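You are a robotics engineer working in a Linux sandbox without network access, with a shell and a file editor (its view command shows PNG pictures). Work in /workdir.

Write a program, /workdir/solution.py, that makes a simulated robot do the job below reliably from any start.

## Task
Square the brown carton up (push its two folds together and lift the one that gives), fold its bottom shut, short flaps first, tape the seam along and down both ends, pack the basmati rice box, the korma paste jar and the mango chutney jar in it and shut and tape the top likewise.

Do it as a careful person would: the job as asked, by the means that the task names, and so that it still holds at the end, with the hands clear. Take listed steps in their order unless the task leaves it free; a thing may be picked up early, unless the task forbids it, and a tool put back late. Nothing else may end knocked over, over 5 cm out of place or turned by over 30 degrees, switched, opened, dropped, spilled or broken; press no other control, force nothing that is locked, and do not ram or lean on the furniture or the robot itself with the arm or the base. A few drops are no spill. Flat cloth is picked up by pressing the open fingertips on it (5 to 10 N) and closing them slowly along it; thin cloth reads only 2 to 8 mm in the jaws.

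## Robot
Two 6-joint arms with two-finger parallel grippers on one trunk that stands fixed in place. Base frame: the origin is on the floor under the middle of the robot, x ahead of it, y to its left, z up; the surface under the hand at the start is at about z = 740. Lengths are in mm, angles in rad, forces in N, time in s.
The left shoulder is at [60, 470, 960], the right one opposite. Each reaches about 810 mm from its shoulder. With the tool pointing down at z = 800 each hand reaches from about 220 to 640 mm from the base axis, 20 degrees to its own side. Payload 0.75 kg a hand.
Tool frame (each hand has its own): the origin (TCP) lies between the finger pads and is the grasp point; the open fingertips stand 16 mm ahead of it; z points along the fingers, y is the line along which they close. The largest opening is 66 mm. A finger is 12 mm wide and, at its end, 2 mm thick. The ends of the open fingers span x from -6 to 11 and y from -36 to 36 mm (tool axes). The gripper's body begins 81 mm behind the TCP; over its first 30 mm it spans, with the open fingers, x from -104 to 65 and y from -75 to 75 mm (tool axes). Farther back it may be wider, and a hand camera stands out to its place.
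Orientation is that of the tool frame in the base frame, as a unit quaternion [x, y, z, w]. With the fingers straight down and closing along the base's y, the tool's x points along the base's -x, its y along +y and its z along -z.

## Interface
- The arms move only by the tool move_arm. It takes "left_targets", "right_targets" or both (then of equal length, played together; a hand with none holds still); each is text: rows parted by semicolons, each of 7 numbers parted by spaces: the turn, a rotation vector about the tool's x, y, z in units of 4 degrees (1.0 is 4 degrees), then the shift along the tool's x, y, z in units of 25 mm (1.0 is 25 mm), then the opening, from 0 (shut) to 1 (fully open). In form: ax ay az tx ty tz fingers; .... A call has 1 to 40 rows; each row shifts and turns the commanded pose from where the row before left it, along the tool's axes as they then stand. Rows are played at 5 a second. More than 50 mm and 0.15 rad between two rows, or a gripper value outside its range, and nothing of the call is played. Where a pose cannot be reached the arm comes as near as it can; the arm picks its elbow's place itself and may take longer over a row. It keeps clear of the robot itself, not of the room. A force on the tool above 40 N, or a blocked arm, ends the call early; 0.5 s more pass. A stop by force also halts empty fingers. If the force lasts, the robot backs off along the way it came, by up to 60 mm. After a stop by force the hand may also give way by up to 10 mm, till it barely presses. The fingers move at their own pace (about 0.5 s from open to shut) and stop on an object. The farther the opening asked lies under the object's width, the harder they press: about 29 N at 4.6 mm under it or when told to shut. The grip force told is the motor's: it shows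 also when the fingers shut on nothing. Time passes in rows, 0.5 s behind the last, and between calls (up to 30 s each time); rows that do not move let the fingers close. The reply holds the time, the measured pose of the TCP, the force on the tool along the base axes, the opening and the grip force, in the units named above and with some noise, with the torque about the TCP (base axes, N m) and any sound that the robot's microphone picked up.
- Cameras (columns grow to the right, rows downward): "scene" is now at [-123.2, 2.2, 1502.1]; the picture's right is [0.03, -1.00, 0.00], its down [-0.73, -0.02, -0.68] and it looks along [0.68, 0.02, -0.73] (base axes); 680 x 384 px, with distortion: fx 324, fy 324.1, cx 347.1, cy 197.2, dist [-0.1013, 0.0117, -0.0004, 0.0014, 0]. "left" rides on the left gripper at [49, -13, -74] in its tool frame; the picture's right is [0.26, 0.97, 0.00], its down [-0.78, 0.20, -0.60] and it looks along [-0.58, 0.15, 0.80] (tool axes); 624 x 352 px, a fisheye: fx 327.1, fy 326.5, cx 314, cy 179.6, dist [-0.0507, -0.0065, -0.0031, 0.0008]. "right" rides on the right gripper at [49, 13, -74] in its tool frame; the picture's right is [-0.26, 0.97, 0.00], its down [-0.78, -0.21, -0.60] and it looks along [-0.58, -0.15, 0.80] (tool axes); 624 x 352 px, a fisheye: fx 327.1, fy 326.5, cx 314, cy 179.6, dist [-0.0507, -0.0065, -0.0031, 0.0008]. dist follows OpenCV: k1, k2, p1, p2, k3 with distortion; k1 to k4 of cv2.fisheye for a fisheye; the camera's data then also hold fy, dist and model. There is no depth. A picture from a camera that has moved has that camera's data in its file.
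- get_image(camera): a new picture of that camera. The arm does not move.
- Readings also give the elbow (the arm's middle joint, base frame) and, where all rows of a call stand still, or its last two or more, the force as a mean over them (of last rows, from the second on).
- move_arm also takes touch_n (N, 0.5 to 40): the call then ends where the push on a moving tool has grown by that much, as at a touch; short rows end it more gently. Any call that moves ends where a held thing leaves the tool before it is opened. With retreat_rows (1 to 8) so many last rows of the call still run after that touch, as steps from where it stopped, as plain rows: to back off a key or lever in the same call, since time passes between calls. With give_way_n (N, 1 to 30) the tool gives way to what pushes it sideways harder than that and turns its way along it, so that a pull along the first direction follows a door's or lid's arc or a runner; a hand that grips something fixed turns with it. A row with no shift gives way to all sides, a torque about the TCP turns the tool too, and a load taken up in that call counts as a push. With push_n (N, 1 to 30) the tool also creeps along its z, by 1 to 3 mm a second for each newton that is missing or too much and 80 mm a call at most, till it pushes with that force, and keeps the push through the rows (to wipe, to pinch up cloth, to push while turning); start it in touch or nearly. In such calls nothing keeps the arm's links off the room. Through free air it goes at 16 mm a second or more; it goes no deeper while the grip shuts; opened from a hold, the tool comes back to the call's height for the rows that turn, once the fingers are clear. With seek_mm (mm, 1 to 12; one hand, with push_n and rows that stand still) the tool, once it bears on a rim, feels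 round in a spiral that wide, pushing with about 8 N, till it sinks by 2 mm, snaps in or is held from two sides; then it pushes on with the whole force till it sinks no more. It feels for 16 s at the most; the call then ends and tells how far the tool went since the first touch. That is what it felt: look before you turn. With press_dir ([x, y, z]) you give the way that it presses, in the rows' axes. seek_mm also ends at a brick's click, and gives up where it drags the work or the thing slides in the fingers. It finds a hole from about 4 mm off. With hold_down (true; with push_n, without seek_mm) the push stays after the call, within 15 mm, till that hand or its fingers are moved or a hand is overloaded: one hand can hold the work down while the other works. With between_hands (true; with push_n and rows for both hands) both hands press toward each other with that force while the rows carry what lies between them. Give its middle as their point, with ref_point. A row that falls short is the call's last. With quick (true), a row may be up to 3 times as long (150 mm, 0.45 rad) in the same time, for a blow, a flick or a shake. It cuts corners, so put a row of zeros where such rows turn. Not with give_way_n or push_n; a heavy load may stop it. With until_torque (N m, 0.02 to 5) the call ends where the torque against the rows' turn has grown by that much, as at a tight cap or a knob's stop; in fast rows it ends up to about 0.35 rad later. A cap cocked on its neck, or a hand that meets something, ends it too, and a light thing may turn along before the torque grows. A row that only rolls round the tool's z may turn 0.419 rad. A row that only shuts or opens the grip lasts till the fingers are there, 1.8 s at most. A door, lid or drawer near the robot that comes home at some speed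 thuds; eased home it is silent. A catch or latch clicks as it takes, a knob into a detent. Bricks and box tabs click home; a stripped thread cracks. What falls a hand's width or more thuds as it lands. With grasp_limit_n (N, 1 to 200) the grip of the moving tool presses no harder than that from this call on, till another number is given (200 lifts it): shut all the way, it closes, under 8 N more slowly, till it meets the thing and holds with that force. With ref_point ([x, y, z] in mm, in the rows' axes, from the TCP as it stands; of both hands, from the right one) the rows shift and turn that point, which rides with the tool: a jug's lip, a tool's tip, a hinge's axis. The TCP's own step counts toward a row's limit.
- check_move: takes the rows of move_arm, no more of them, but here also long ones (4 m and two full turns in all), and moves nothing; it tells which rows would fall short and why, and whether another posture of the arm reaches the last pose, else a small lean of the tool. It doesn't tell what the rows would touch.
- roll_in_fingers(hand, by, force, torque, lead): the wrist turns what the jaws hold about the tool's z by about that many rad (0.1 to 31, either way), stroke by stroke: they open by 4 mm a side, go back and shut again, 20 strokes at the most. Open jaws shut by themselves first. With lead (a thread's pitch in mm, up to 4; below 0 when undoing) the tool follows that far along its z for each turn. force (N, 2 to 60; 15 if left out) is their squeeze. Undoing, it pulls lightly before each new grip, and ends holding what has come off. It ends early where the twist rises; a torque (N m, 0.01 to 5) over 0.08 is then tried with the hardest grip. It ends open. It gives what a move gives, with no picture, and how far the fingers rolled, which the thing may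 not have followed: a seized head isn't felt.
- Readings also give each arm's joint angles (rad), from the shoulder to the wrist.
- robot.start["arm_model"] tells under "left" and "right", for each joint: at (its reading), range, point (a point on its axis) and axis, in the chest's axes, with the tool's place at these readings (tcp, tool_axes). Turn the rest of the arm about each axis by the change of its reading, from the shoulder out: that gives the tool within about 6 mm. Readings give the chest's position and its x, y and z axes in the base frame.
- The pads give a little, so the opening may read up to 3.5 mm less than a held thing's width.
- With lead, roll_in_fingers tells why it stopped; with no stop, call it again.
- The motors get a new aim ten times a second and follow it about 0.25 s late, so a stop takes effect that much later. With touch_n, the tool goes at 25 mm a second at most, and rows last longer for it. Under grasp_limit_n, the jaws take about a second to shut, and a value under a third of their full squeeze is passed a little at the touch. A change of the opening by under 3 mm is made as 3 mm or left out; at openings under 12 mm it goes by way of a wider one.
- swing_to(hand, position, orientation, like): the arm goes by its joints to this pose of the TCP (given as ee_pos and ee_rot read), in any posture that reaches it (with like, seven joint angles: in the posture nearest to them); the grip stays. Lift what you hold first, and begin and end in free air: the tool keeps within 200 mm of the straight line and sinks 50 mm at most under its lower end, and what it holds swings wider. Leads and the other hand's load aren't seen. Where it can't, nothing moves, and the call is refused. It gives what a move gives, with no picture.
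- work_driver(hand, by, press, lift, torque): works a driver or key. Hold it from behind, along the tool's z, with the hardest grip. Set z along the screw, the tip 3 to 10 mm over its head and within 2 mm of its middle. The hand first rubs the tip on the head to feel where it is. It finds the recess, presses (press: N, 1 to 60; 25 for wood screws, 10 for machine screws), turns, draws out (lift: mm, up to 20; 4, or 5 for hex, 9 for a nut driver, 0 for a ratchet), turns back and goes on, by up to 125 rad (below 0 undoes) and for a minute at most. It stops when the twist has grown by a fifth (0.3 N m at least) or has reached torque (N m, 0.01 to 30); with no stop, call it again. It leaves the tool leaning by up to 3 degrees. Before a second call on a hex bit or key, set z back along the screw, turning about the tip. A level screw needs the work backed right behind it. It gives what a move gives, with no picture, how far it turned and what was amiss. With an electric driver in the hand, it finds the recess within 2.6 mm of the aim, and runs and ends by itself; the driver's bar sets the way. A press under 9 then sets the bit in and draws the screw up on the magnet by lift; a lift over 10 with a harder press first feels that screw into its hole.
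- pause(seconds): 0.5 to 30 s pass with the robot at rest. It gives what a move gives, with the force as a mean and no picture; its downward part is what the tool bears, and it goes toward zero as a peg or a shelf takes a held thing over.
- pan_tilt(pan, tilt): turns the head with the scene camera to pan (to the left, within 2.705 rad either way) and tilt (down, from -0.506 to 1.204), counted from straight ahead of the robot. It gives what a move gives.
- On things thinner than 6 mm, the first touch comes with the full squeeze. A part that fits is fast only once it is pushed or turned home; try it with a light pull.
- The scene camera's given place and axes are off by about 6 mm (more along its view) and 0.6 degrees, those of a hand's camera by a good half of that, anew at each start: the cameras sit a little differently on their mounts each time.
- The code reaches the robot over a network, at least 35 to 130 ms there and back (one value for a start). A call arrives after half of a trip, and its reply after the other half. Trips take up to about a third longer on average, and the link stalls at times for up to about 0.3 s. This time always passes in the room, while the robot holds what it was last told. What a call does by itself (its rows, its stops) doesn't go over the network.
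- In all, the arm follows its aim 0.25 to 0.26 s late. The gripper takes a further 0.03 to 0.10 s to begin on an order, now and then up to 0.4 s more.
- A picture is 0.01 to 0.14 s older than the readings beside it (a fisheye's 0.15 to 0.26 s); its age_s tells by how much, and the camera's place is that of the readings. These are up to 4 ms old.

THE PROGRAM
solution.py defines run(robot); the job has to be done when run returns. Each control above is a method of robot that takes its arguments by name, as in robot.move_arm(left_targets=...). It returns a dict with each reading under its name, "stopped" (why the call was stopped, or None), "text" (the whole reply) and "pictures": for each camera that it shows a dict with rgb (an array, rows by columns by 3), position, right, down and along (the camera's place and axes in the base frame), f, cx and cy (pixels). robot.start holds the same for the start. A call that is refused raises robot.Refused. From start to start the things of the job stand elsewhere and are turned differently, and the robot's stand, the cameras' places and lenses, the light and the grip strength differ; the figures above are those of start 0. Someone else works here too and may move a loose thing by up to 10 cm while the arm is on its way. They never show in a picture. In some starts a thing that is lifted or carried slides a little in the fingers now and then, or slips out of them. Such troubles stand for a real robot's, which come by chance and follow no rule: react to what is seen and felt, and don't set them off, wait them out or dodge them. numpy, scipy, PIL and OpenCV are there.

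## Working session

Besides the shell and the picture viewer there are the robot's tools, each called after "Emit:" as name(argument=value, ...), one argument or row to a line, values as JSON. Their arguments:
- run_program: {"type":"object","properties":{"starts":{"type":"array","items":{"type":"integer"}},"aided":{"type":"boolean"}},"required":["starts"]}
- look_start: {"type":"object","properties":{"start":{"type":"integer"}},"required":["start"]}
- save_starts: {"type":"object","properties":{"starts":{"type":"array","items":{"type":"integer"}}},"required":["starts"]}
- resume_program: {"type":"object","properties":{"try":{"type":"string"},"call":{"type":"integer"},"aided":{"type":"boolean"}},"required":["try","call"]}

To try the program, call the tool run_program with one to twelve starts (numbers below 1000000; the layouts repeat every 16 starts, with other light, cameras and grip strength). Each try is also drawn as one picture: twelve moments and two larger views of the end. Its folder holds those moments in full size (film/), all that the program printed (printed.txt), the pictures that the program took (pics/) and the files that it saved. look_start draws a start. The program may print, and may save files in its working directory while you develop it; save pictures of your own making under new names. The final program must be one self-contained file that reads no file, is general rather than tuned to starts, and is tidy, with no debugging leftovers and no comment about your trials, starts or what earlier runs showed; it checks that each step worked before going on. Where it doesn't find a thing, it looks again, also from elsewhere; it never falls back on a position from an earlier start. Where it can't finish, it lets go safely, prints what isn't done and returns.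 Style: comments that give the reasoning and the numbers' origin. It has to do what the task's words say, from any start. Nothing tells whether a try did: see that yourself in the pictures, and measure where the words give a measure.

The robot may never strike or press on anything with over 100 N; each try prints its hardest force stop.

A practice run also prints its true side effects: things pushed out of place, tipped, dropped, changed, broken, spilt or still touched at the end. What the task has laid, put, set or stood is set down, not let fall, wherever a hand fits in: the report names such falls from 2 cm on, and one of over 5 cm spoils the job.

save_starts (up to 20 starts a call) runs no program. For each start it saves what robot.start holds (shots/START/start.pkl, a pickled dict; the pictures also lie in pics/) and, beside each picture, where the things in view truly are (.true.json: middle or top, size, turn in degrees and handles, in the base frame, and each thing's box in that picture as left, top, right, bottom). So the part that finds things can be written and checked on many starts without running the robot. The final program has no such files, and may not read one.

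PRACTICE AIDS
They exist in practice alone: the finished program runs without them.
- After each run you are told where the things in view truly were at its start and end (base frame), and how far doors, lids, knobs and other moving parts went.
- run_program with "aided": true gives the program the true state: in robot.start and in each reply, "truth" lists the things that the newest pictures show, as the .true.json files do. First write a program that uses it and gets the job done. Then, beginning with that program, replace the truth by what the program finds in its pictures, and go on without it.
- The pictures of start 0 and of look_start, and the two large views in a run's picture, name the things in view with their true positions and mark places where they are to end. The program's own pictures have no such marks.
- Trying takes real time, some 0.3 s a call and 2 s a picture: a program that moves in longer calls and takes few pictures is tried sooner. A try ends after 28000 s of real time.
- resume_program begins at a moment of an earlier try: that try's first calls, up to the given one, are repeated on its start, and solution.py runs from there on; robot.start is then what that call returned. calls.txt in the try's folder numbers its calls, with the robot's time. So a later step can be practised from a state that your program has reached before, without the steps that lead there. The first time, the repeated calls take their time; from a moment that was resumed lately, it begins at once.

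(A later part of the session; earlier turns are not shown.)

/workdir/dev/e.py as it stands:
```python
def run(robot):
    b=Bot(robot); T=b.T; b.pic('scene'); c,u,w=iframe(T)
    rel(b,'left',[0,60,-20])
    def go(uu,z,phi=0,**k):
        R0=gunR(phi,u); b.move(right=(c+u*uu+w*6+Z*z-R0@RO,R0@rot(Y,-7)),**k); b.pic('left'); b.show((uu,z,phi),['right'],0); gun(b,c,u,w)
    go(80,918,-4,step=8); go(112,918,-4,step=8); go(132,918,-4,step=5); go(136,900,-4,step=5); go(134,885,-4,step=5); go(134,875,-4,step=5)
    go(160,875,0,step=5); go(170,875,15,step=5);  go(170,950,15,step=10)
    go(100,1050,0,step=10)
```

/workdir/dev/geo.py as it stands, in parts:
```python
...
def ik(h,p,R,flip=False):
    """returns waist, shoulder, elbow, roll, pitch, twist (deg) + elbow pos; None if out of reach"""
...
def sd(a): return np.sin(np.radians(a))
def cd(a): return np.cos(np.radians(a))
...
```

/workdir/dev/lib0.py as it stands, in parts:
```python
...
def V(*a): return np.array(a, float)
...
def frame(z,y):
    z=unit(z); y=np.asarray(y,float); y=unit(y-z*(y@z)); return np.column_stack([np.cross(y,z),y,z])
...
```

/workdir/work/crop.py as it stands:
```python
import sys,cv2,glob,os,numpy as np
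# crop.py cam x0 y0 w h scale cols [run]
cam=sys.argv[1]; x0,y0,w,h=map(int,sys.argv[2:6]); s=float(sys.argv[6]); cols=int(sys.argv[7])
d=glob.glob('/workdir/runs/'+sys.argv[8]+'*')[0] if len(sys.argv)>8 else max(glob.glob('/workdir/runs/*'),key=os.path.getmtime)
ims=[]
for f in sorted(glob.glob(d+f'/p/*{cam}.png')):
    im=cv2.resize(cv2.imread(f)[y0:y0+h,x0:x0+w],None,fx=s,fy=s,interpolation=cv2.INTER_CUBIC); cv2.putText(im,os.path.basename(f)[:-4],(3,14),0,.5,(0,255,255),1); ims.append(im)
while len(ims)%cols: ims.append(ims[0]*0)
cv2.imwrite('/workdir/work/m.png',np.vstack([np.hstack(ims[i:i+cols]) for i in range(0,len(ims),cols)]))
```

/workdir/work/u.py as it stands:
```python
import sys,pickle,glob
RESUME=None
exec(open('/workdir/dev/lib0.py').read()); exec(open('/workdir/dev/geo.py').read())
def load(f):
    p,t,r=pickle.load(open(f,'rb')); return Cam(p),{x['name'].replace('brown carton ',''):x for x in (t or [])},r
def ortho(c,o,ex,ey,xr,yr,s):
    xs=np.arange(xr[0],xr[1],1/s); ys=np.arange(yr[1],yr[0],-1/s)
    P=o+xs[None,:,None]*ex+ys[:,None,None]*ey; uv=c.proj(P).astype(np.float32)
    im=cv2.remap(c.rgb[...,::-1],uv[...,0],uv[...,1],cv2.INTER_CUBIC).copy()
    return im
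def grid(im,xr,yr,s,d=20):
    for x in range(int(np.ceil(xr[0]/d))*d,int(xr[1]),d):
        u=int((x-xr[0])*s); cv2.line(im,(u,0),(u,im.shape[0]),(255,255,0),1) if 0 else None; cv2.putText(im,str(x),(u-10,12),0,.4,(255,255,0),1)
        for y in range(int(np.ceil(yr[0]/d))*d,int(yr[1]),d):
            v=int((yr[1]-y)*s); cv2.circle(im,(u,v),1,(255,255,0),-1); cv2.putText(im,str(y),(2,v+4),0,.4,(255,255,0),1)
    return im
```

Emit:
resume_program(
  try="039_start10",
  call=194,
  aided=true,
)

```text
start 10: the program ran to its end; ended at 275 s after 1 calls; force stops 0; side effects: kit gun is still touched; picture: runs/044_start10/film.png
truly, at the start (base frame, mm): brown carton middle [445.0, -55.0, 742.0], turned -90.0 degrees; basmati rice box middle [572.0, 280.0, 773.0], turned 40.0 degrees; brown carton inside top [400.0, -55.0, 818.0], turned -90.0 degrees; korma paste jar middle [610.0, 165.0, 773.0], turned 123.0 degrees; mango chutney jar middle [447.0, 241.0, 773.0], turned -113.0 degrees; brown carton left bottom flap middle [360.0, -20.0, 748.0], turned to 0.0 degrees (shut 90.0, open 0.0); brown carton front bottom flap middle [356.0, -55.0, 742.0], turned to 0.0 degrees (shut 90.0, open 0.0); lid middle [447.0, 241.0, 802.0], turned -113.0 degrees; brown carton left wall middle [445.0, -20.0, 748.0], turned to 2.0 degrees (shut 90.0, open 0.0); brown carton back bottom flap middle [356.0, -205.0, 751.0], turned to 0.0 degrees (shut 90.0, open 0.0); brown carton back wall middle [445.0, -205.0, 751.0], turned to 178.0 degrees (shut 90.0, open 0.0); brown carton left top flap middle [530.0, -20.0, 748.0], turned to 0.0 degrees (shut 90.0, open 0.0); brown carton front top flap middle [534.0, -55.0, 742.0], turned to 0.0 degrees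 (shut 90.0, open 0.0); gold star middle [445.0, 395.0, 777.0], turned -90.0 degrees; brown carton back top flap middle [534.0, -205.0, 751.0], turned to 0.0 degrees (shut 90.0, open 0.0); wooden bead middle [380.0, 456.0, 752.0], turned 90.0 degrees
truly, at the end (base frame, mm): brown carton middle [250.0, -23.0, 866.0], turned -94.0 degrees; basmati rice box middle [572.0, 280.0, 773.0], turned 40.0 degrees; brown carton inside top [326.0, -28.0, 911.0], turned -94.0 degrees; mango chutney jar middle [447.0, 241.0, 773.0], turned -113.0 degrees; red tape gun middle [326.0, 12.0, 1082.0], turned -91.0 degrees; brown carton left bottom flap middle [330.0, 42.0, 913.0], turned to 89.9 degrees (shut 90.0, open 0.0); brown carton left wall middle [334.0, 80.0, 866.0], turned to 87.4 degrees (shut 90.0, open 0.0); lid middle [447.0, 241.0, 802.0], turned -113.0 degrees; brown carton back bottom flap middle [364.0, -37.0, 918.0], turned to 88.7 degrees (shut 90.0, open 0.0); brown carton back wall middle [403.0, -40.0, 866.0], turned to 92.6 degrees (shut 90.0, open 0.0); brown carton front bottom flap middle [288.0, -26.0, 918.0], turned to 88.9 degrees (shut 90.0, open 0.0); brown carton left top flap middle [334.0, 81.0, 782.0], turned to -1.1 degrees (shut 90.0, open 0.0); brown carton back top flap middle [402.0, -40.0, 778.0], turned to 0.9 degrees (shut 90.0, open 0.0); brown carton front top flap middle [250.0, -23.0, 778.0], turned to 0.3 degrees (shut 90.0, open 0.0); gold star middle [445.0, 395.0, 777.0], turned -90.0 degrees; red candle middle [532.0, 423.0, 773.0], turned 90.0 degrees
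truly, parts that move: brown carton left bottom flap turns from 90 (shut) to 0 (open) degrees: 0 at the start, 0 to 89.9 on the way, 89.9 at the end; brown carton front bottom flap turns from 90 (shut) to 0 (open) degrees: 0 at the start, 0 to 88.9 on the way, 88.9 at the end; brown carton left wall turns from 90 (shut) to 0 (open) degrees: 2 at the start, 2 to 87.4 on the way, 87.4 at the end; brown carton back bottom flap turns from 90 (shut) to 0 (open) degrees: 0 at the start, 0 to 88.7 on the way, 88.7 at the end; brown carton back wall turns from 90 (shut) to 0 (open) degrees: 178 at the start, 92.6 to 178 on the way, 92.6 at the end; brown carton left top flap turns from 90 (shut) to 0 (open) degrees: 0 at the start, -1.1 to 0 on the way, -1.1 at the end; brown carton front top flap turns from 90 (shut) to 0 (open) degrees: 0 at the start, 0 to 0.3 on the way, 0.3 at the end; brown carton back top flap turns from 90 (shut) to 0 (open) degrees: 0 at the start, 0 to 0.9 on the way, 0.9 at the end
```

```bash
cd /workdir; ./last 3 0.85;  python3 work/crop.py l 150 0 330 300 1.35 4
```

```text
runs/044_start10/
Traceback (most recent call last):
  File "solution.py", line 212, in run
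    try: _run(robot)
         ~~~~^^^^^^^
  File "solution.py", line 202, in run
    rel(b,'left',[0,60,-20])
    ~~~^^^^^^^^^^^^^^^^^^^^^
  File "solution.py", line 91, in rel
    def rel(b,h,d,**k): return b.move(**{h:(b.cmd[h][0]+np.asarray(d,float),)},**k)
                               ~~~~~~^^^^^^^^^^^^^^^^^^^^^^^^^^^^^^^^^^^^^^^^^^^^^^
  File "solution.py", line 81, in move
    return s.play(plans,**k)
           ~~~~~~^^^^^^^^^^^
  File "solution.py", line 54, in play
    if bad and check: raise RuntimeError(f'{h} path: {bad}')
                      ^^^^^^^^^^^^^^^^^^^^^^^^^^^^^^^^^^^^^^
RuntimeError: left path: row 2 joints [-16.2  62.9  53.5 -83.4 126.  -66.7]Traceback (most recent call last):
  File "/workdir/work/crop.py", line 9, in <module>
    cv2.imwrite('/workdir/work/m.png',np.vstack([np.hstack(ims[i:i+cols]) for i in range(0,len(ims),cols)]))
                                      ~~~~~~~~~^^^^^^^^^^^^^^^^^^^^^^^^^^^^^^^^^^^^^^^^^^^^^^^^^^^^^^^^^^^^
    return _nx.concatenate(arrs, 0, dtype=dtype, casting=casting)
           ~~~~~~~~~~~~~~~^^^^^^^^^^^^^^^^^^^^^^^^^^^^^^^^^^^^^^^
ValueError: need at least one array to concatenate
```

View /workdir/work/m.png

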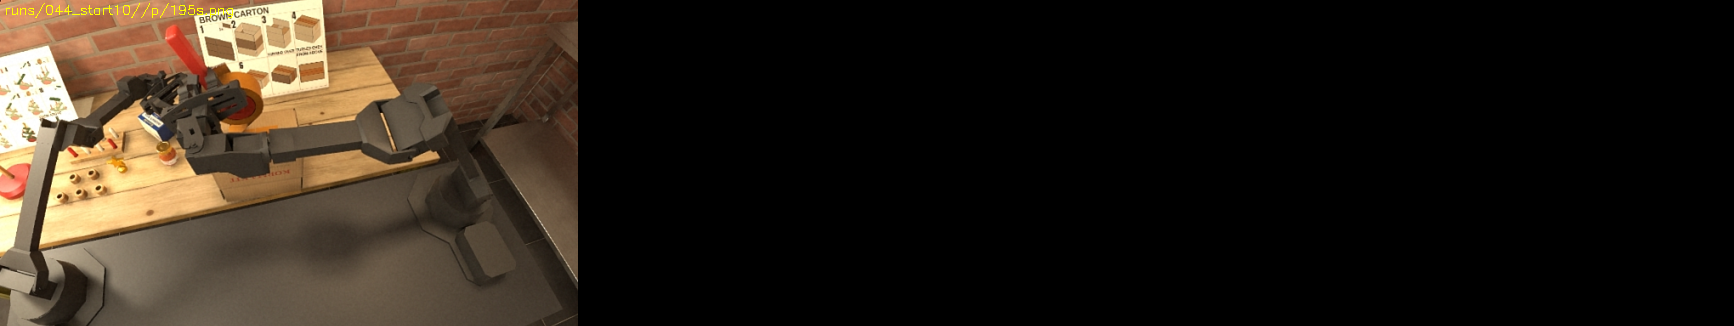

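```bash
cd /workdir; sed -i "/rel(b,'left',\[0,60,-20\])/d" dev/e.py; ./mk dev/e.py 039 194
```

```text
(no output)
```

Emit:
resume_program(
  try="039_start10",
  call=194,
  aided=true,
)

```text
start 10: the program ran to its end; ended at 293 s after 21 calls; force stops 0; side effects: kit gun is still touched; picture: runs/045_start10/film.png
truly, at the start (base frame, mm): brown carton middle [445.0, -55.0, 742.0], turned -90.0 degrees; basmati rice box middle [572.0, 280.0, 773.0], turned 40.0 degrees; brown carton inside top [400.0, -55.0, 818.0], turned -90.0 degrees; korma paste jar middle [610.0, 165.0, 773.0], turned 123.0 degrees; mango chutney jar middle [447.0, 241.0, 773.0], turned -113.0 degrees; brown carton left bottom flap middle [360.0, -20.0, 748.0], turned to 0.0 degrees (shut 90.0, open 0.0); brown carton front bottom flap middle [356.0, -55.0, 742.0], turned to 0.0 degrees (shut 90.0, open 0.0); lid middle [447.0, 241.0, 802.0], turned -113.0 degrees; brown carton left wall middle [445.0, -20.0, 748.0], turned to 2.0 degrees (shut 90.0, open 0.0); brown carton back bottom flap middle [356.0, -205.0, 751.0], turned to 0.0 degrees (shut 90.0, open 0.0); brown carton back wall middle [445.0, -205.0, 751.0], turned to 178.0 degrees (shut 90.0, open 0.0); brown carton left top flap middle [530.0, -20.0, 748.0], turned to 0.0 degrees (shut 90.0, open 0.0); brown carton front top flap middle [534.0, -55.0, 742.0], turned to 0.0 degrees (shut 90.0, open 0.0); gold star middle [445.0, 395.0, 777.0], turned -90.0 degrees; brown carton back top flap middle [534.0, -205.0, 751.0], turned to 0.0 degrees (shut 90.0, open 0.0); wooden bead middle [380.0, 456.0, 752.0], turned 90.0 degrees
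truly, at the end (base frame, mm): brown carton middle [256.0, -80.0, 866.0], turned -89.0 degrees; basmati rice box middle [572.0, 280.0, 773.0], turned 40.0 degrees; brown carton inside top [333.0, -79.0, 911.0], turned -89.0 degrees; korma paste jar middle [610.0, 165.0, 773.0], turned 123.0 degrees; mango chutney jar middle [447.0, 241.0, 773.0], turned -113.0 degrees; red tape gun middle [324.0, 14.0, 1195.0], turned -88.0 degrees; brown carton left wall middle [331.0, 29.0, 866.0], turned to 87.4 degrees (shut 90.0, open 0.0); brown carton left bottom flap middle [330.0, -9.0, 913.0], turned to 90.0 degrees (shut 90.0, open 0.0); lid middle [447.0, 241.0, 802.0], turned -113.0 degrees; lid middle [610.0, 165.0, 802.0], turned 123.0 degrees; brown carton back bottom flap middle [371.0, -85.0, 917.0], turned to 89.8 degrees (shut 90.0, open 0.0); brown carton left top flap middle [331.0, 30.0, 782.0], turned to -0.8 degrees (shut 90.0, open 0.0); brown carton back wall middle [409.0, -85.0, 866.0], turned to 92.6 degrees (shut 90.0, open 0.0); brown carton front bottom flap middle [294.0, -80.0, 917.0], turned to 90.3 degrees (shut 90.0, open 0.0); brown carton back top flap middle [409.0, -85.0, 778.0], turned to 0.8 degrees (shut 90.0, open 0.0); gold star middle [445.0, 395.0, 777.0], turned -90.0 degrees
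truly, parts that move: brown carton left bottom flap turns from 90 (shut) to 0 (open) degrees: 0 at the start, 0 to 90 on the way, 90 at the end; brown carton front bottom flap turns from 90 (shut) to 0 (open) degrees: 0 at the start, 0 to 90.3 on the way, 90.3 at the end; brown carton left wall turns from 90 (shut) to 0 (open) degrees: 2 at the start, 2 to 87.4 on the way, 87.4 at the end; brown carton back bottom flap turns from 90 (shut) to 0 (open) degrees: 0 at the start, 0 to 89.8 on the way, 89.8 at the end; brown carton back wall turns from 90 (shut) to 0 (open) degrees: 178 at the start, 92.6 to 178 on the way, 92.6 at the end; brown carton left top flap turns from 90 (shut) to 0 (open) degrees: 0 at the start, -1.1 to 0 on the way, -0.8 at the end; brown carton front top flap turns from 90 (shut) to 0 (open) degrees: 0 at the start, 0 to 0.4 on the way, 0.4 at the end; brown carton back top flap turns from 90 (shut) to 0 (open) degrees: 0 at the start, 0 to 1.2 on the way, 0.8 at the end
```

```bash
cd /workdir; ./last 3 0.85;  python3 work/crop.py l 220 0 330 300 1.35 4
```

```text
runs/045_start10/
    >> heard: snap, rip
[197] t=276 (80, 918, -4) | r p[ 333   21 1112] e[-2  1  7] F[ 0 14  8] w21.6
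      phi -7 roller u73 w-3 z935 [] [327.0, -28.0, 911.0] -94.0
    >> heard: rip
[199] t=278 (112, 918, -4) | r p[ 336   51 1113] e[-1  0  7] F[ -3 -17   0] w21.6
      phi -6 roller u105 w-3 z935 [] [327.0, -28.0, 911.0] -94.0
[201] t=280 (132, 918, -4) | r p[ 339   72 1111] e[0 1 6] F[ -2 -21  -2] w21.6
      phi -6 roller u125 w-2 z934 [] [328.0, -12.0, 920.0] -94.0
[203] t=281 (136, 900, -4) | r p[ 340   73 1107] e[ 0 -2 19] F[0 1 9] w21.6
      phi -1 roller u144 w-2 z932 [] [330.0, 6.0, 928.0] -94.0
[205] t=282 (134, 885, -4) | r p[ 338   75 1082] e[-1  1  9] F[ 3 14  6] w24.5
      phi 11 roller u182 w-4 z920 [] [335.0, 48.0, 938.0] -94.0
[207] t=284 (134, 875, -4) | r p[ 338   75 1077] e[-2  2 14] F[1 9 6] w24.8
      phi 13 roller u188 w-4 z918 [] [336.0, 55.0, 939.0] -94.0
    >> heard: snap
[209] t=285 (160, 875, 0) | r p[ 338   86 1062] e[-2  0  2] F[ -2 -20  -2] w24.8
      phi 11 roller u194 w-6 z900 [] [337.0, 39.0, 939.0] -90.0
[211] t=287 (170, 875, 15) | r p[ 334   55 1042] e[-4  5  0] F[ 2 16  4] w21.6
      phi 12 roller u167 w-6 z879 [] [337.0, 39.0, 939.0] -90.0
[213] t=289 (170, 950, 15) | r p[ 336   57 1091] e[ -1   7 -26] F[  1   3 -10] w21.6
      phi 10 roller u162 w-4 z926 [] [337.0, 39.0, 939.0] -90.0
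[215] t=293 (100, 1050, 0) | r p[ 333   30 1231] e[-3  3 -4] F[ -2 -17 -11] w21.6
      phi -2 roller u91 w-5 z1055 [] [337.0, 39.0, 939.0] -90.0
```

View /workdir/work/m.png

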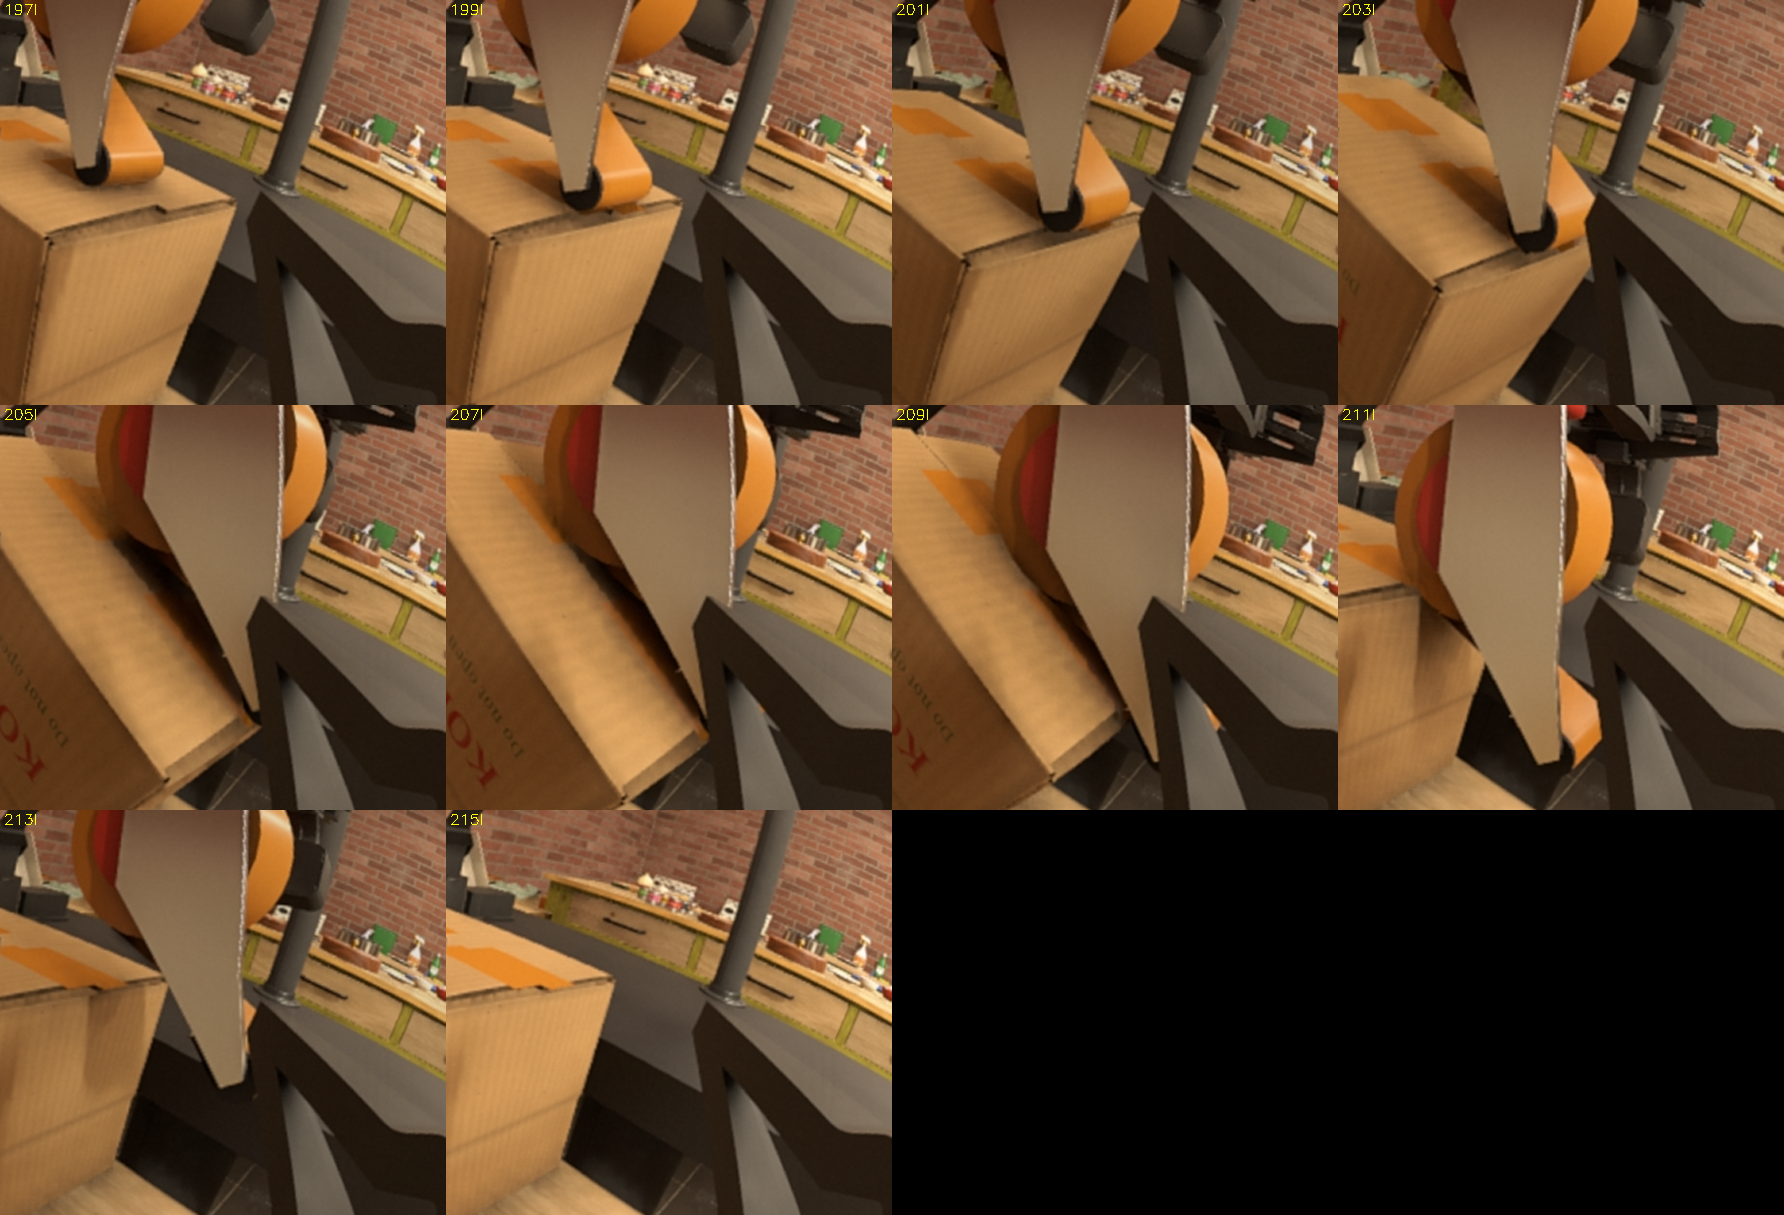

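```bash
cd /workdir; cat > work/lay.py <<'E'
import json,glob,numpy as np,cv2
S=0.42; tiles=[]
for n in range(16):
    T=[]
    for f in glob.glob(f'shots/{n}/pics/*.true.json'):
        d=json.load(open(f)); T+= d if isinstance(d,list) else d.get('things',d.get('truth',[]))
    im=np.full((270,480,3),255,np.uint8); P=lambda x,y:(int((520-y)*S),int((830-x)*S))
    cv2.line(im,P(230,520),P(230,-620),(0,0,0),1); cv2.circle(im,P(370,-30),3,(0,0,255),-1)
    for h in(470,-470): cv2.circle(im,P(60,h),int(600*S),(220,220,220),1)
    seen=set(); out=[]
    for t in T:
        if 'size' not in t or 'centre' not in t or len(t['size'])<3: continue
        k=(t['name'],tuple(t['centre']))
        if k in seen: continue
        seen.add(k); c=np.array(t['centre'][:2]); a=np.radians(t['yaw']); e=np.array([np.cos(a),np.sin(a)]); f=np.array([-e[1],e[0]]); sx,sy=t['size'][0]/2,t['size'][1]/2
        nm=t['name']; col=(160,160,160)
        if nm=='brown carton': c=c+e*75; sx=185; sy=127; col=(0,100,200)
        if 'rice' in nm: col=(255,0,0)
        if 'jar' in nm: col=(0,160,0)
        if 'gun' in nm: col=(0,0,255)
        if 'carton leaflet' in nm: col=(200,0,200)
        if 'jar' in nm: cv2.circle(im,P(*c),int(27*S),col,2)
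        else: cv2.polylines(im,[np.array([P(*(c+i*sx*e+j*sy*f)) for i,j in((1,1),(1,-1),(-1,-1),(-1,1))])],True,col,1+(col!=(160,160,160)))
        if col!=(160,160,160) or 'star' in nm: out.append(f"{nm.split()[0][:3]+nm.split()[-1][:1]} {t['centre'][0]:.0f},{t['centre'][1]:.0f}"+('' if 'jar' in nm or 'star' in nm else f"/{t['yaw']:.0f}"))
    print(n,' | '.join(sorted(out)))
    cv2.putText(im,str(n),(4,16),0,.6,(0,0,0),2); cv2.rectangle(im,(0,0),(479,269),(0,0,0),1); tiles.append(im)
cv2.imwrite('work/m.png',np.vstack([np.hstack(tiles[i:i+4]) for i in range(0,16,4)]))
E
python3 work/lay.py; python3 - <<'E'
import json,glob
for f in glob.glob('/workdir/shots/0/pics/*scene.true.json'):
    d=json.load(open(f)); d=d if isinstance(d,list) else d.get('things')
    for t in d:
        if 'gun' in t['name'] or 'leaflet' in t['name'] or 'star' in t['name']: print(t)
E
```

```text
0 basb 599,146/169 | gols 445,295 | korj 384,104 | manj 480,38
1 basb 548,122/-7 | broc 393,-140/-100 | carl 647,-166/-87 | korj 419,52 | manj 389,158
2 basb 400,42/103 | broc 401,-248/-102 | gols 395,245 | korj 312,194 | manj 545,93
3 basb 561,149/129 | broc 445,-55/-90 | gols 445,395 | korj 395,218 | manj 500,273
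4 basb 576,154/-12 | carl 682,-180/-90 | korj 304,58 | manj 403,205 | redg 406,-518/11
5 basb 664,201/-175 | korj 383,107 | manj 548,132
6 basb 490,-28/-100 | carl 732,-280/-90 | gols 445,245 | korj 604,99 | manj 493,167
7 basb 560,41/42 | broc 395,-205/-90 | carl 682,-280/-90 | korj 353,42 | manj 447,156
8 basb 599,126/9 | gols 445,295 | korj 477,81 | manj 314,87
9 basb 588,188/-128 | gols 445,395 | korj 471,200 | manj 387,139
10 basb 572,280/40 | broc 445,-55/-90 | gols 445,395 | korj 610,165 | manj 447,241
11 basb 507,96/36 | broc 362,-162/-69 | carl 717,-220/-94 | korj 386,29 | manj 531,242
12 basb 308,101/82 | broc 445,-205/-90 | carl 732,-280/-90 | korj 505,160 | manj 455,0
13 basb 524,259/-13 | broc 445,-55/-90 | gols 445,395 | korj 334,209 | manj 411,149
14 basb 484,146/132 | korj 313,103 | manj 619,138
15 basb 556,176/-138 | broc 437,-145/-89 | gols 445,245 | korj 387,24 | manj 299,35
{'name': 'gold star', 'centre': [445.0, 295.0, 777.0], 'size': [55.0, 27.0, 75.0], 'yaw': -90.0, 'tilt': 0, 'foot_top_z': [740.0, 815.0], 'box': [240, 221, 258, 242]}
```

View /workdir/work/m.png

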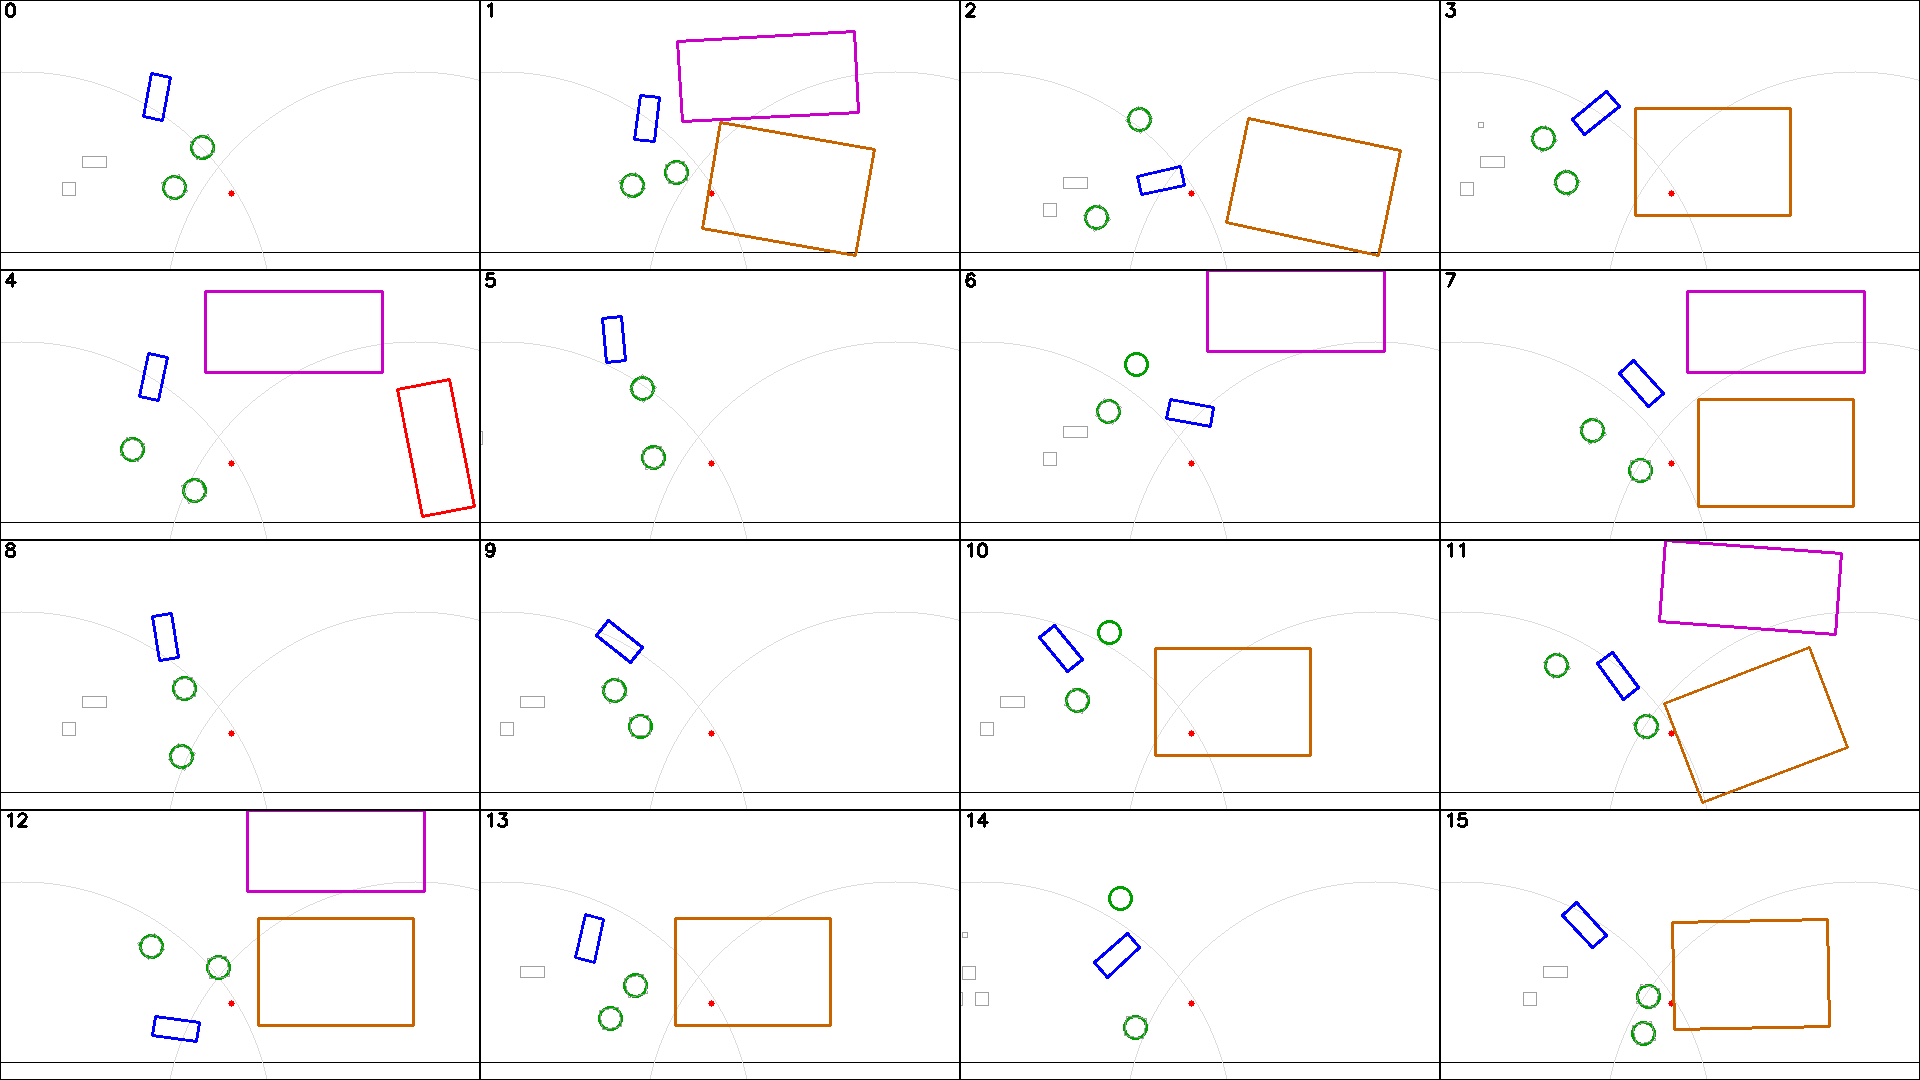

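```bash
cd /workdir; cat > work/ks.py <<'E'
exec(open('/workdir/work/u.py').read())
def gpose(c,s,uu,z,phi,al,sg,gx0=-55):
    gx=-Z*cd(phi)+s*sd(phi); gy=-Z*sd(phi)-s*cd(phi); gz=np.cross(gx,gy)
    R=frame(-gz*cd(al)+gx*sd(al),sg*gy); return c+s*uu+Z*z+(gx0-138)*gx+(55-15)*gy,R
def path(zt):
    K=[(-150,zt-55,48),(-128,zt-55,48),(-128,zt,48),(-113,zt+15,30),(-90,zt+15,10),(85,zt+15,-5),(100,zt+15,-50),(128,zt,-62),(128,zt-55,-62),(140,zt-50,-15)]
    return [np.array(a)+(np.array(b)-a)*t for a,b in zip(K,K[1:]) for t in np.arange(0,1,.2)]
res=[]
for al in (0,20,35,45,55):
 for sg in (1,-1):
  for psi in (0,10,20,30,40,50,60,75,90):
   for c in (V(365,-30,0),V(365,-80,0),V(380,-130,0)):
    s=V(-sd(psi),cd(psi),0); Q=[];D=[]
    try:
      for zt in (919,845):
        q=[]
        for k in path(zt):
            p,R=gpose(c,s,*k,al,sg); q.append(ik('right',p,R)[0]); W=p-200*R[:,2]-V(60,-470,960); D.append((np.hypot(*W[:2]),np.linalg.norm(W)))
        Q.append(np.degrees(np.unwrap(np.radians(q),axis=0)))
    except TypeError: continue
    Q=np.vstack(Q); D=np.array(D); lo,hi=Q.min(0),Q.max(0)
    if D[:,1].max()>590 or D[:,0].min()<170 or max(-lo[5],hi[5])>170 or max(-lo[3],hi[3])>170 or hi[4]>120: continue
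    print(al,sg,psi,c[:2],'roll %.0f..%.0f pitch %.0f..%.0f twist %.0f..%.0f rad %.0f..%.0f'%(lo[3],hi[3],lo[4],hi[4],lo[5],hi[5],D[:,0].min(),D[:,1].max()))
E
python3 work/ks.py
```

```text
35 -1 40 [ 380. -130.] roll -77..82 pitch 16..84 twist -74..73 rad 301..547
35 -1 50 [365. -30.] roll -78..81 pitch 18..81 twist -64..63 rad 370..584
35 -1 50 [365. -80.] roll -80..79 pitch 17..79 twist -66..70 rad 331..536
35 -1 50 [ 380. -130.] roll -83..75 pitch 16..77 twist -67..74 rad 302..533
35 -1 60 [365. -30.] roll -85..72 pitch 18..77 twist -58..66 rad 370..588
35 -1 60 [365. -80.] roll -87..72 pitch 17..80 twist -65..72 rad 326..582
45 -1 40 [ 380. -130.] roll -70..69 pitch 31..95 twist -63..59 rad 323..581
45 -1 50 [365. -80.] roll -72..67 pitch 32..90 twist -55..54 rad 354..571
45 -1 50 [ 380. -130.] roll -73..64 pitch 32..86 twist -55..58 rad 325..565
```

```bash
cd /workdir; python3 - <<'E'
import json,glob
for n in (1,4):
  for f in glob.glob(f'/workdir/shots/{n}/pics/*.true.json'):
    d=json.load(open(f)); d=d if isinstance(d,list) else d.get('things')
    for t in d:
        if 'gun' in t['name'] or 'leaflet' in t['name']: print(t)
E
cat > work/ks.py <<'E'
exec(open('/workdir/work/u.py').read())
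def gpose(c,s,uu,z,phi,al,sg,gx0=-55):
    gx=-Z*cd(phi)+s*sd(phi); gy=-Z*sd(phi)-s*cd(phi); gz=np.cross(gx,gy)
    R=frame(-gz*cd(al)+gx*sd(al),sg*gy); return c+s*uu+Z*z+(gx0-138)*gx+(55-15)*gy,R
def path(zt,a=40,e=-55):
    K=[(-150,zt-55,a),(-128,zt-55,a),(-128,zt,a),(-113,zt+15,30),(-90,zt+15,10),(85,zt+15,-5),(100,zt+15,e+10),(128,zt,e),(128,zt-55,e),(140,zt-50,-15)]
    return [np.array(a)+(np.array(b)-a)*t for a,b in zip(K,K[1:]) for t in np.arange(0,1,.25)]
for al in (-35,-20,0,20,35,45):
 for flip in (0,1):
  for sg in (1,-1):
   for psi in (0,10,20,30,35):
    for c in (V(355,-30,0),V(355,-80,0),V(355,-130,0),V(355,-180,0)):
     s=V(-sd(psi),cd(psi),0); Q=[];D=[]
     try:
      for zt in (919,845):
        q=[]
        for k in path(zt):
            p,R=gpose(c,s,*k,al,sg); q.append(ik('right',p,R,flip)[0]); W=p-200*R[:,2]-V(60,-470,960); D.append((np.hypot(*W[:2]),np.linalg.norm(W),W[2]+960))
        Q.append(np.degrees(np.unwrap(np.radians(q),axis=0)))
     except TypeError: continue
     Q=np.vstack(Q); D=np.array(D); lo,hi=Q.min(0),Q.max(0)
     if D[:,1].max()>590 or D[:,0].min()<170 or max(-lo[5],hi[5])>170 or max(-lo[3],hi[3])>170 or hi[4]>120 or lo[4]<-100: continue
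     print(al,'flip' if flip else '',sg,psi,c[:2],'roll %.0f..%.0f pitch %.0f..%.0f twist %.0f..%.0f rad %.0f..%.0f zmin %.0f'%(lo[3],hi[3],lo[4],hi[4],lo[5],hi[5],D[:,0].min(),D[:,1].max(),D[:,2].min()))
E
python3 work/ks.py
```

```text
{'name': 'carton leaflet', 'centre': [647.0, -166.0, 873.0], 'size': [420.0, 193.0, 265.0], 'yaw': -87.0, 'tilt': 0, 'foot_top_z': [740.0, 1005.0], 'box': [381, 70, 544, 189]}
{'name': 'carton leaflet', 'centre': [647.0, -166.0, 873.0], 'size': [420.0, 193.0, 265.0], 'yaw': -87.0, 'tilt': 0, 'foot_top_z': [740.0, 1005.0], 'box': [228, 147, 563, 415]}
{'name': 'carton leaflet', 'centre': [647.0, -166.0, 873.0], 'size': [420.0, 193.0, 265.0], 'yaw': -87.0, 'tilt': 0, 'foot_top_z': [740.0, 1005.0], 'box': [31, 111, 243, 374]}
{'name': 'carton leaflet', 'centre': [682.0, -180.0, 873.0], 'size': [420.0, 193.0, 265.0], 'yaw': -90.0, 'tilt': 0, 'foot_top_z': [740.0, 1005.0], 'box': [380, 108, 533, 219]}
{'name': 'red tape gun', 'centre': [406.0, -518.0, 769.0], 'size': [307.0, 125.0, 58.0], 'yaw': 11.0, 'tilt': 0, 'foot_top_z': [740.0, 798.0], 'handles': [[318.0, -553.0, 769.0]], 'box': [534, 218, 612, 325]}
{'name': 'carton leaflet', 'centre': [682.0, -180.0, 873.0], 'size': [420.0, 193.0, 265.0], 'yaw': -90.0, 'tilt': 0, 'foot_top_z': [740.0, 1005.0], 'box': [179, 185, 579, 452]}
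{'name': 'red tape gun', 'centre': [406.0, -518.0, 769.0], 'size': [307.0, 125.0, 58.0], 'yaw': 11.0, 'tilt': 0, 'foot_top_z': [740.0, 798.0], 'handles': [[318.0, -553.0, 769.0]], 'box': [-10, 55, 124, 236]}
{'name': 'carton leaflet', 'centre': [682.0, -180.0, 873.0], 'size': [420.0, 193.0, 265.0], 'yaw': -90.0, 'tilt': 0, 'foot_top_z': [740.0, 1005.0], 'box': [56, 183, 233, 374]}
{'name': 'red tape gun', 'centre': [406.0, -518.0, 769.0], 'size': [307.0, 125.0, 58.0], 'yaw': 11.0, 'tilt': 0, 'foot_top_z': [740.0, 798.0], 'handles': [[318.0, -553.0, 769.0]], 'box': [-25, 32, 24, 139]}
-35  1 0 [355. -80.] roll -134..-98 pitch 57..118 twist -117..57 rad 206..582 zmin 824
-35  1 20 [355. -30.] roll -148..-136 pitch 51..113 twist -99..43 rad 276..557 zmin 824
-35  1 20 [355. -80.] roll -153..-142 pitch 58..117 twist -91..47 rad 249..508 zmin 824
-35  1 30 [355. -30.] roll -161..-149 pitch 53..107 twist -85..41 rad 312..518 zmin 824
-35  1 30 [355. -80.] roll -167..-151 pitch 59..111 twist -80..44 rad 287..469 zmin 824
-35  1 35 [355. -30.] roll -167..-153 pitch 54..104 twist -79..42 rad 330..497 zmin 824
-20  1 10 [355. -80.] roll -145..-112 pitch 61..113 twist -124..48 rad 185..570 zmin 860
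-20  1 20 [355. -30.] roll -156..-114 pitch 54..103 twist -122..41 rad 245..576 zmin 860
-20  1 20 [355. -80.] roll -166..-121 pitch 58..107 twist -110..42 rad 223..527 zmin 860
-20 flip -1 30 [355. -30.] roll 8..54 pitch -95..-52 twist -106..40 rad 288..530 zmin 860
-20 flip -1 30 [355. -80.] roll -2..49 pitch -99..-57 twist -98..42 rad 263..481 zmin 860
-20 flip -1 35 [355. -30.] roll 0..47 pitch -91..-51 twist -99..42 rad 306..507 zmin 860
-20 flip -1 35 [355. -80.] roll -8..43 pitch -95..-56 twist -92..45 rad 277..457 zmin 860
-20 flip -1 35 [ 355. -130.] roll -18..41 pitch -97..-60 twist -87..50 rad 249..408 zmin 860
-20 flip -1 35 [ 355. -180.] roll -27..38 pitch -97..-63 twist -84..55 rad 221..359 zmin 860
0 flip -1 20 [355. -80.] roll -12..87 pitch -83..-36 twist -137..45 rad 211..578 zmin 912
0 flip -1 20 [ 355. -130.] roll -26..83 pitch -85..-31 twist -125..56 rad 194..529 zmin 912
0 flip -1 20 [ 355. -180.] roll -40..80 pitch -85..-27 twist -118..65 rad 177..480 zmin 912
0 flip -1 30 [355. -30.] roll -17..86 pitch -73..-33 twist -136..50 rad 276..577 zmin 912
0 flip -1 30 [355. -80.] roll -28..80 pitch -76..-30 twist -124..58 rad 251..528 zmin 912
0 flip -1 30 [ 355. -130.] roll -39..77 pitch -77..-30 twist -116..66 rad 226..479 zmin 912
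0 flip -1 30 [ 355. -180.] roll -51..74 pitch -78..-27 twist -110..72 rad 201..430 zmin 912
0 flip -1 35 [355. -30.] roll -25..81 pitch -70..-30 twist -128..57 rad 294..551 zmin 912
0 flip -1 35 [355. -80.] roll -35..76 pitch -73..-30 twist -119..64 rad 266..502 zmin 912
0 flip -1 35 [ 355. -130.] roll -46..73 pitch -75..-29 twist -112..70 rad 237..453 zmin 912
0 flip -1 35 [ 355. -180.] roll -55..71 pitch -76..-27 twist -106..76 rad 209..405 zmin 912
35  -1 30 [ 355. -180.] roll -72..85 pitch 17..90 twist -88..77 rad 237..545 zmin 999
35  -1 35 [ 355. -130.] roll -72..87 pitch 15..88 twist -85..73 rad 273..566 zmin 999
35  -1 35 [ 355. -180.] roll -73..82 pitch 16..86 twist -84..78 rad 244..519 zmin 999
45  -1 30 [ 355. -180.] roll -66..71 pitch 31..100 twist -75..65 rad 260..578 zmin 1015
45  -1 35 [ 355. -180.] roll -65..68 pitch 31..96 twist -72..65 rad 267..552 zmin 1015
```

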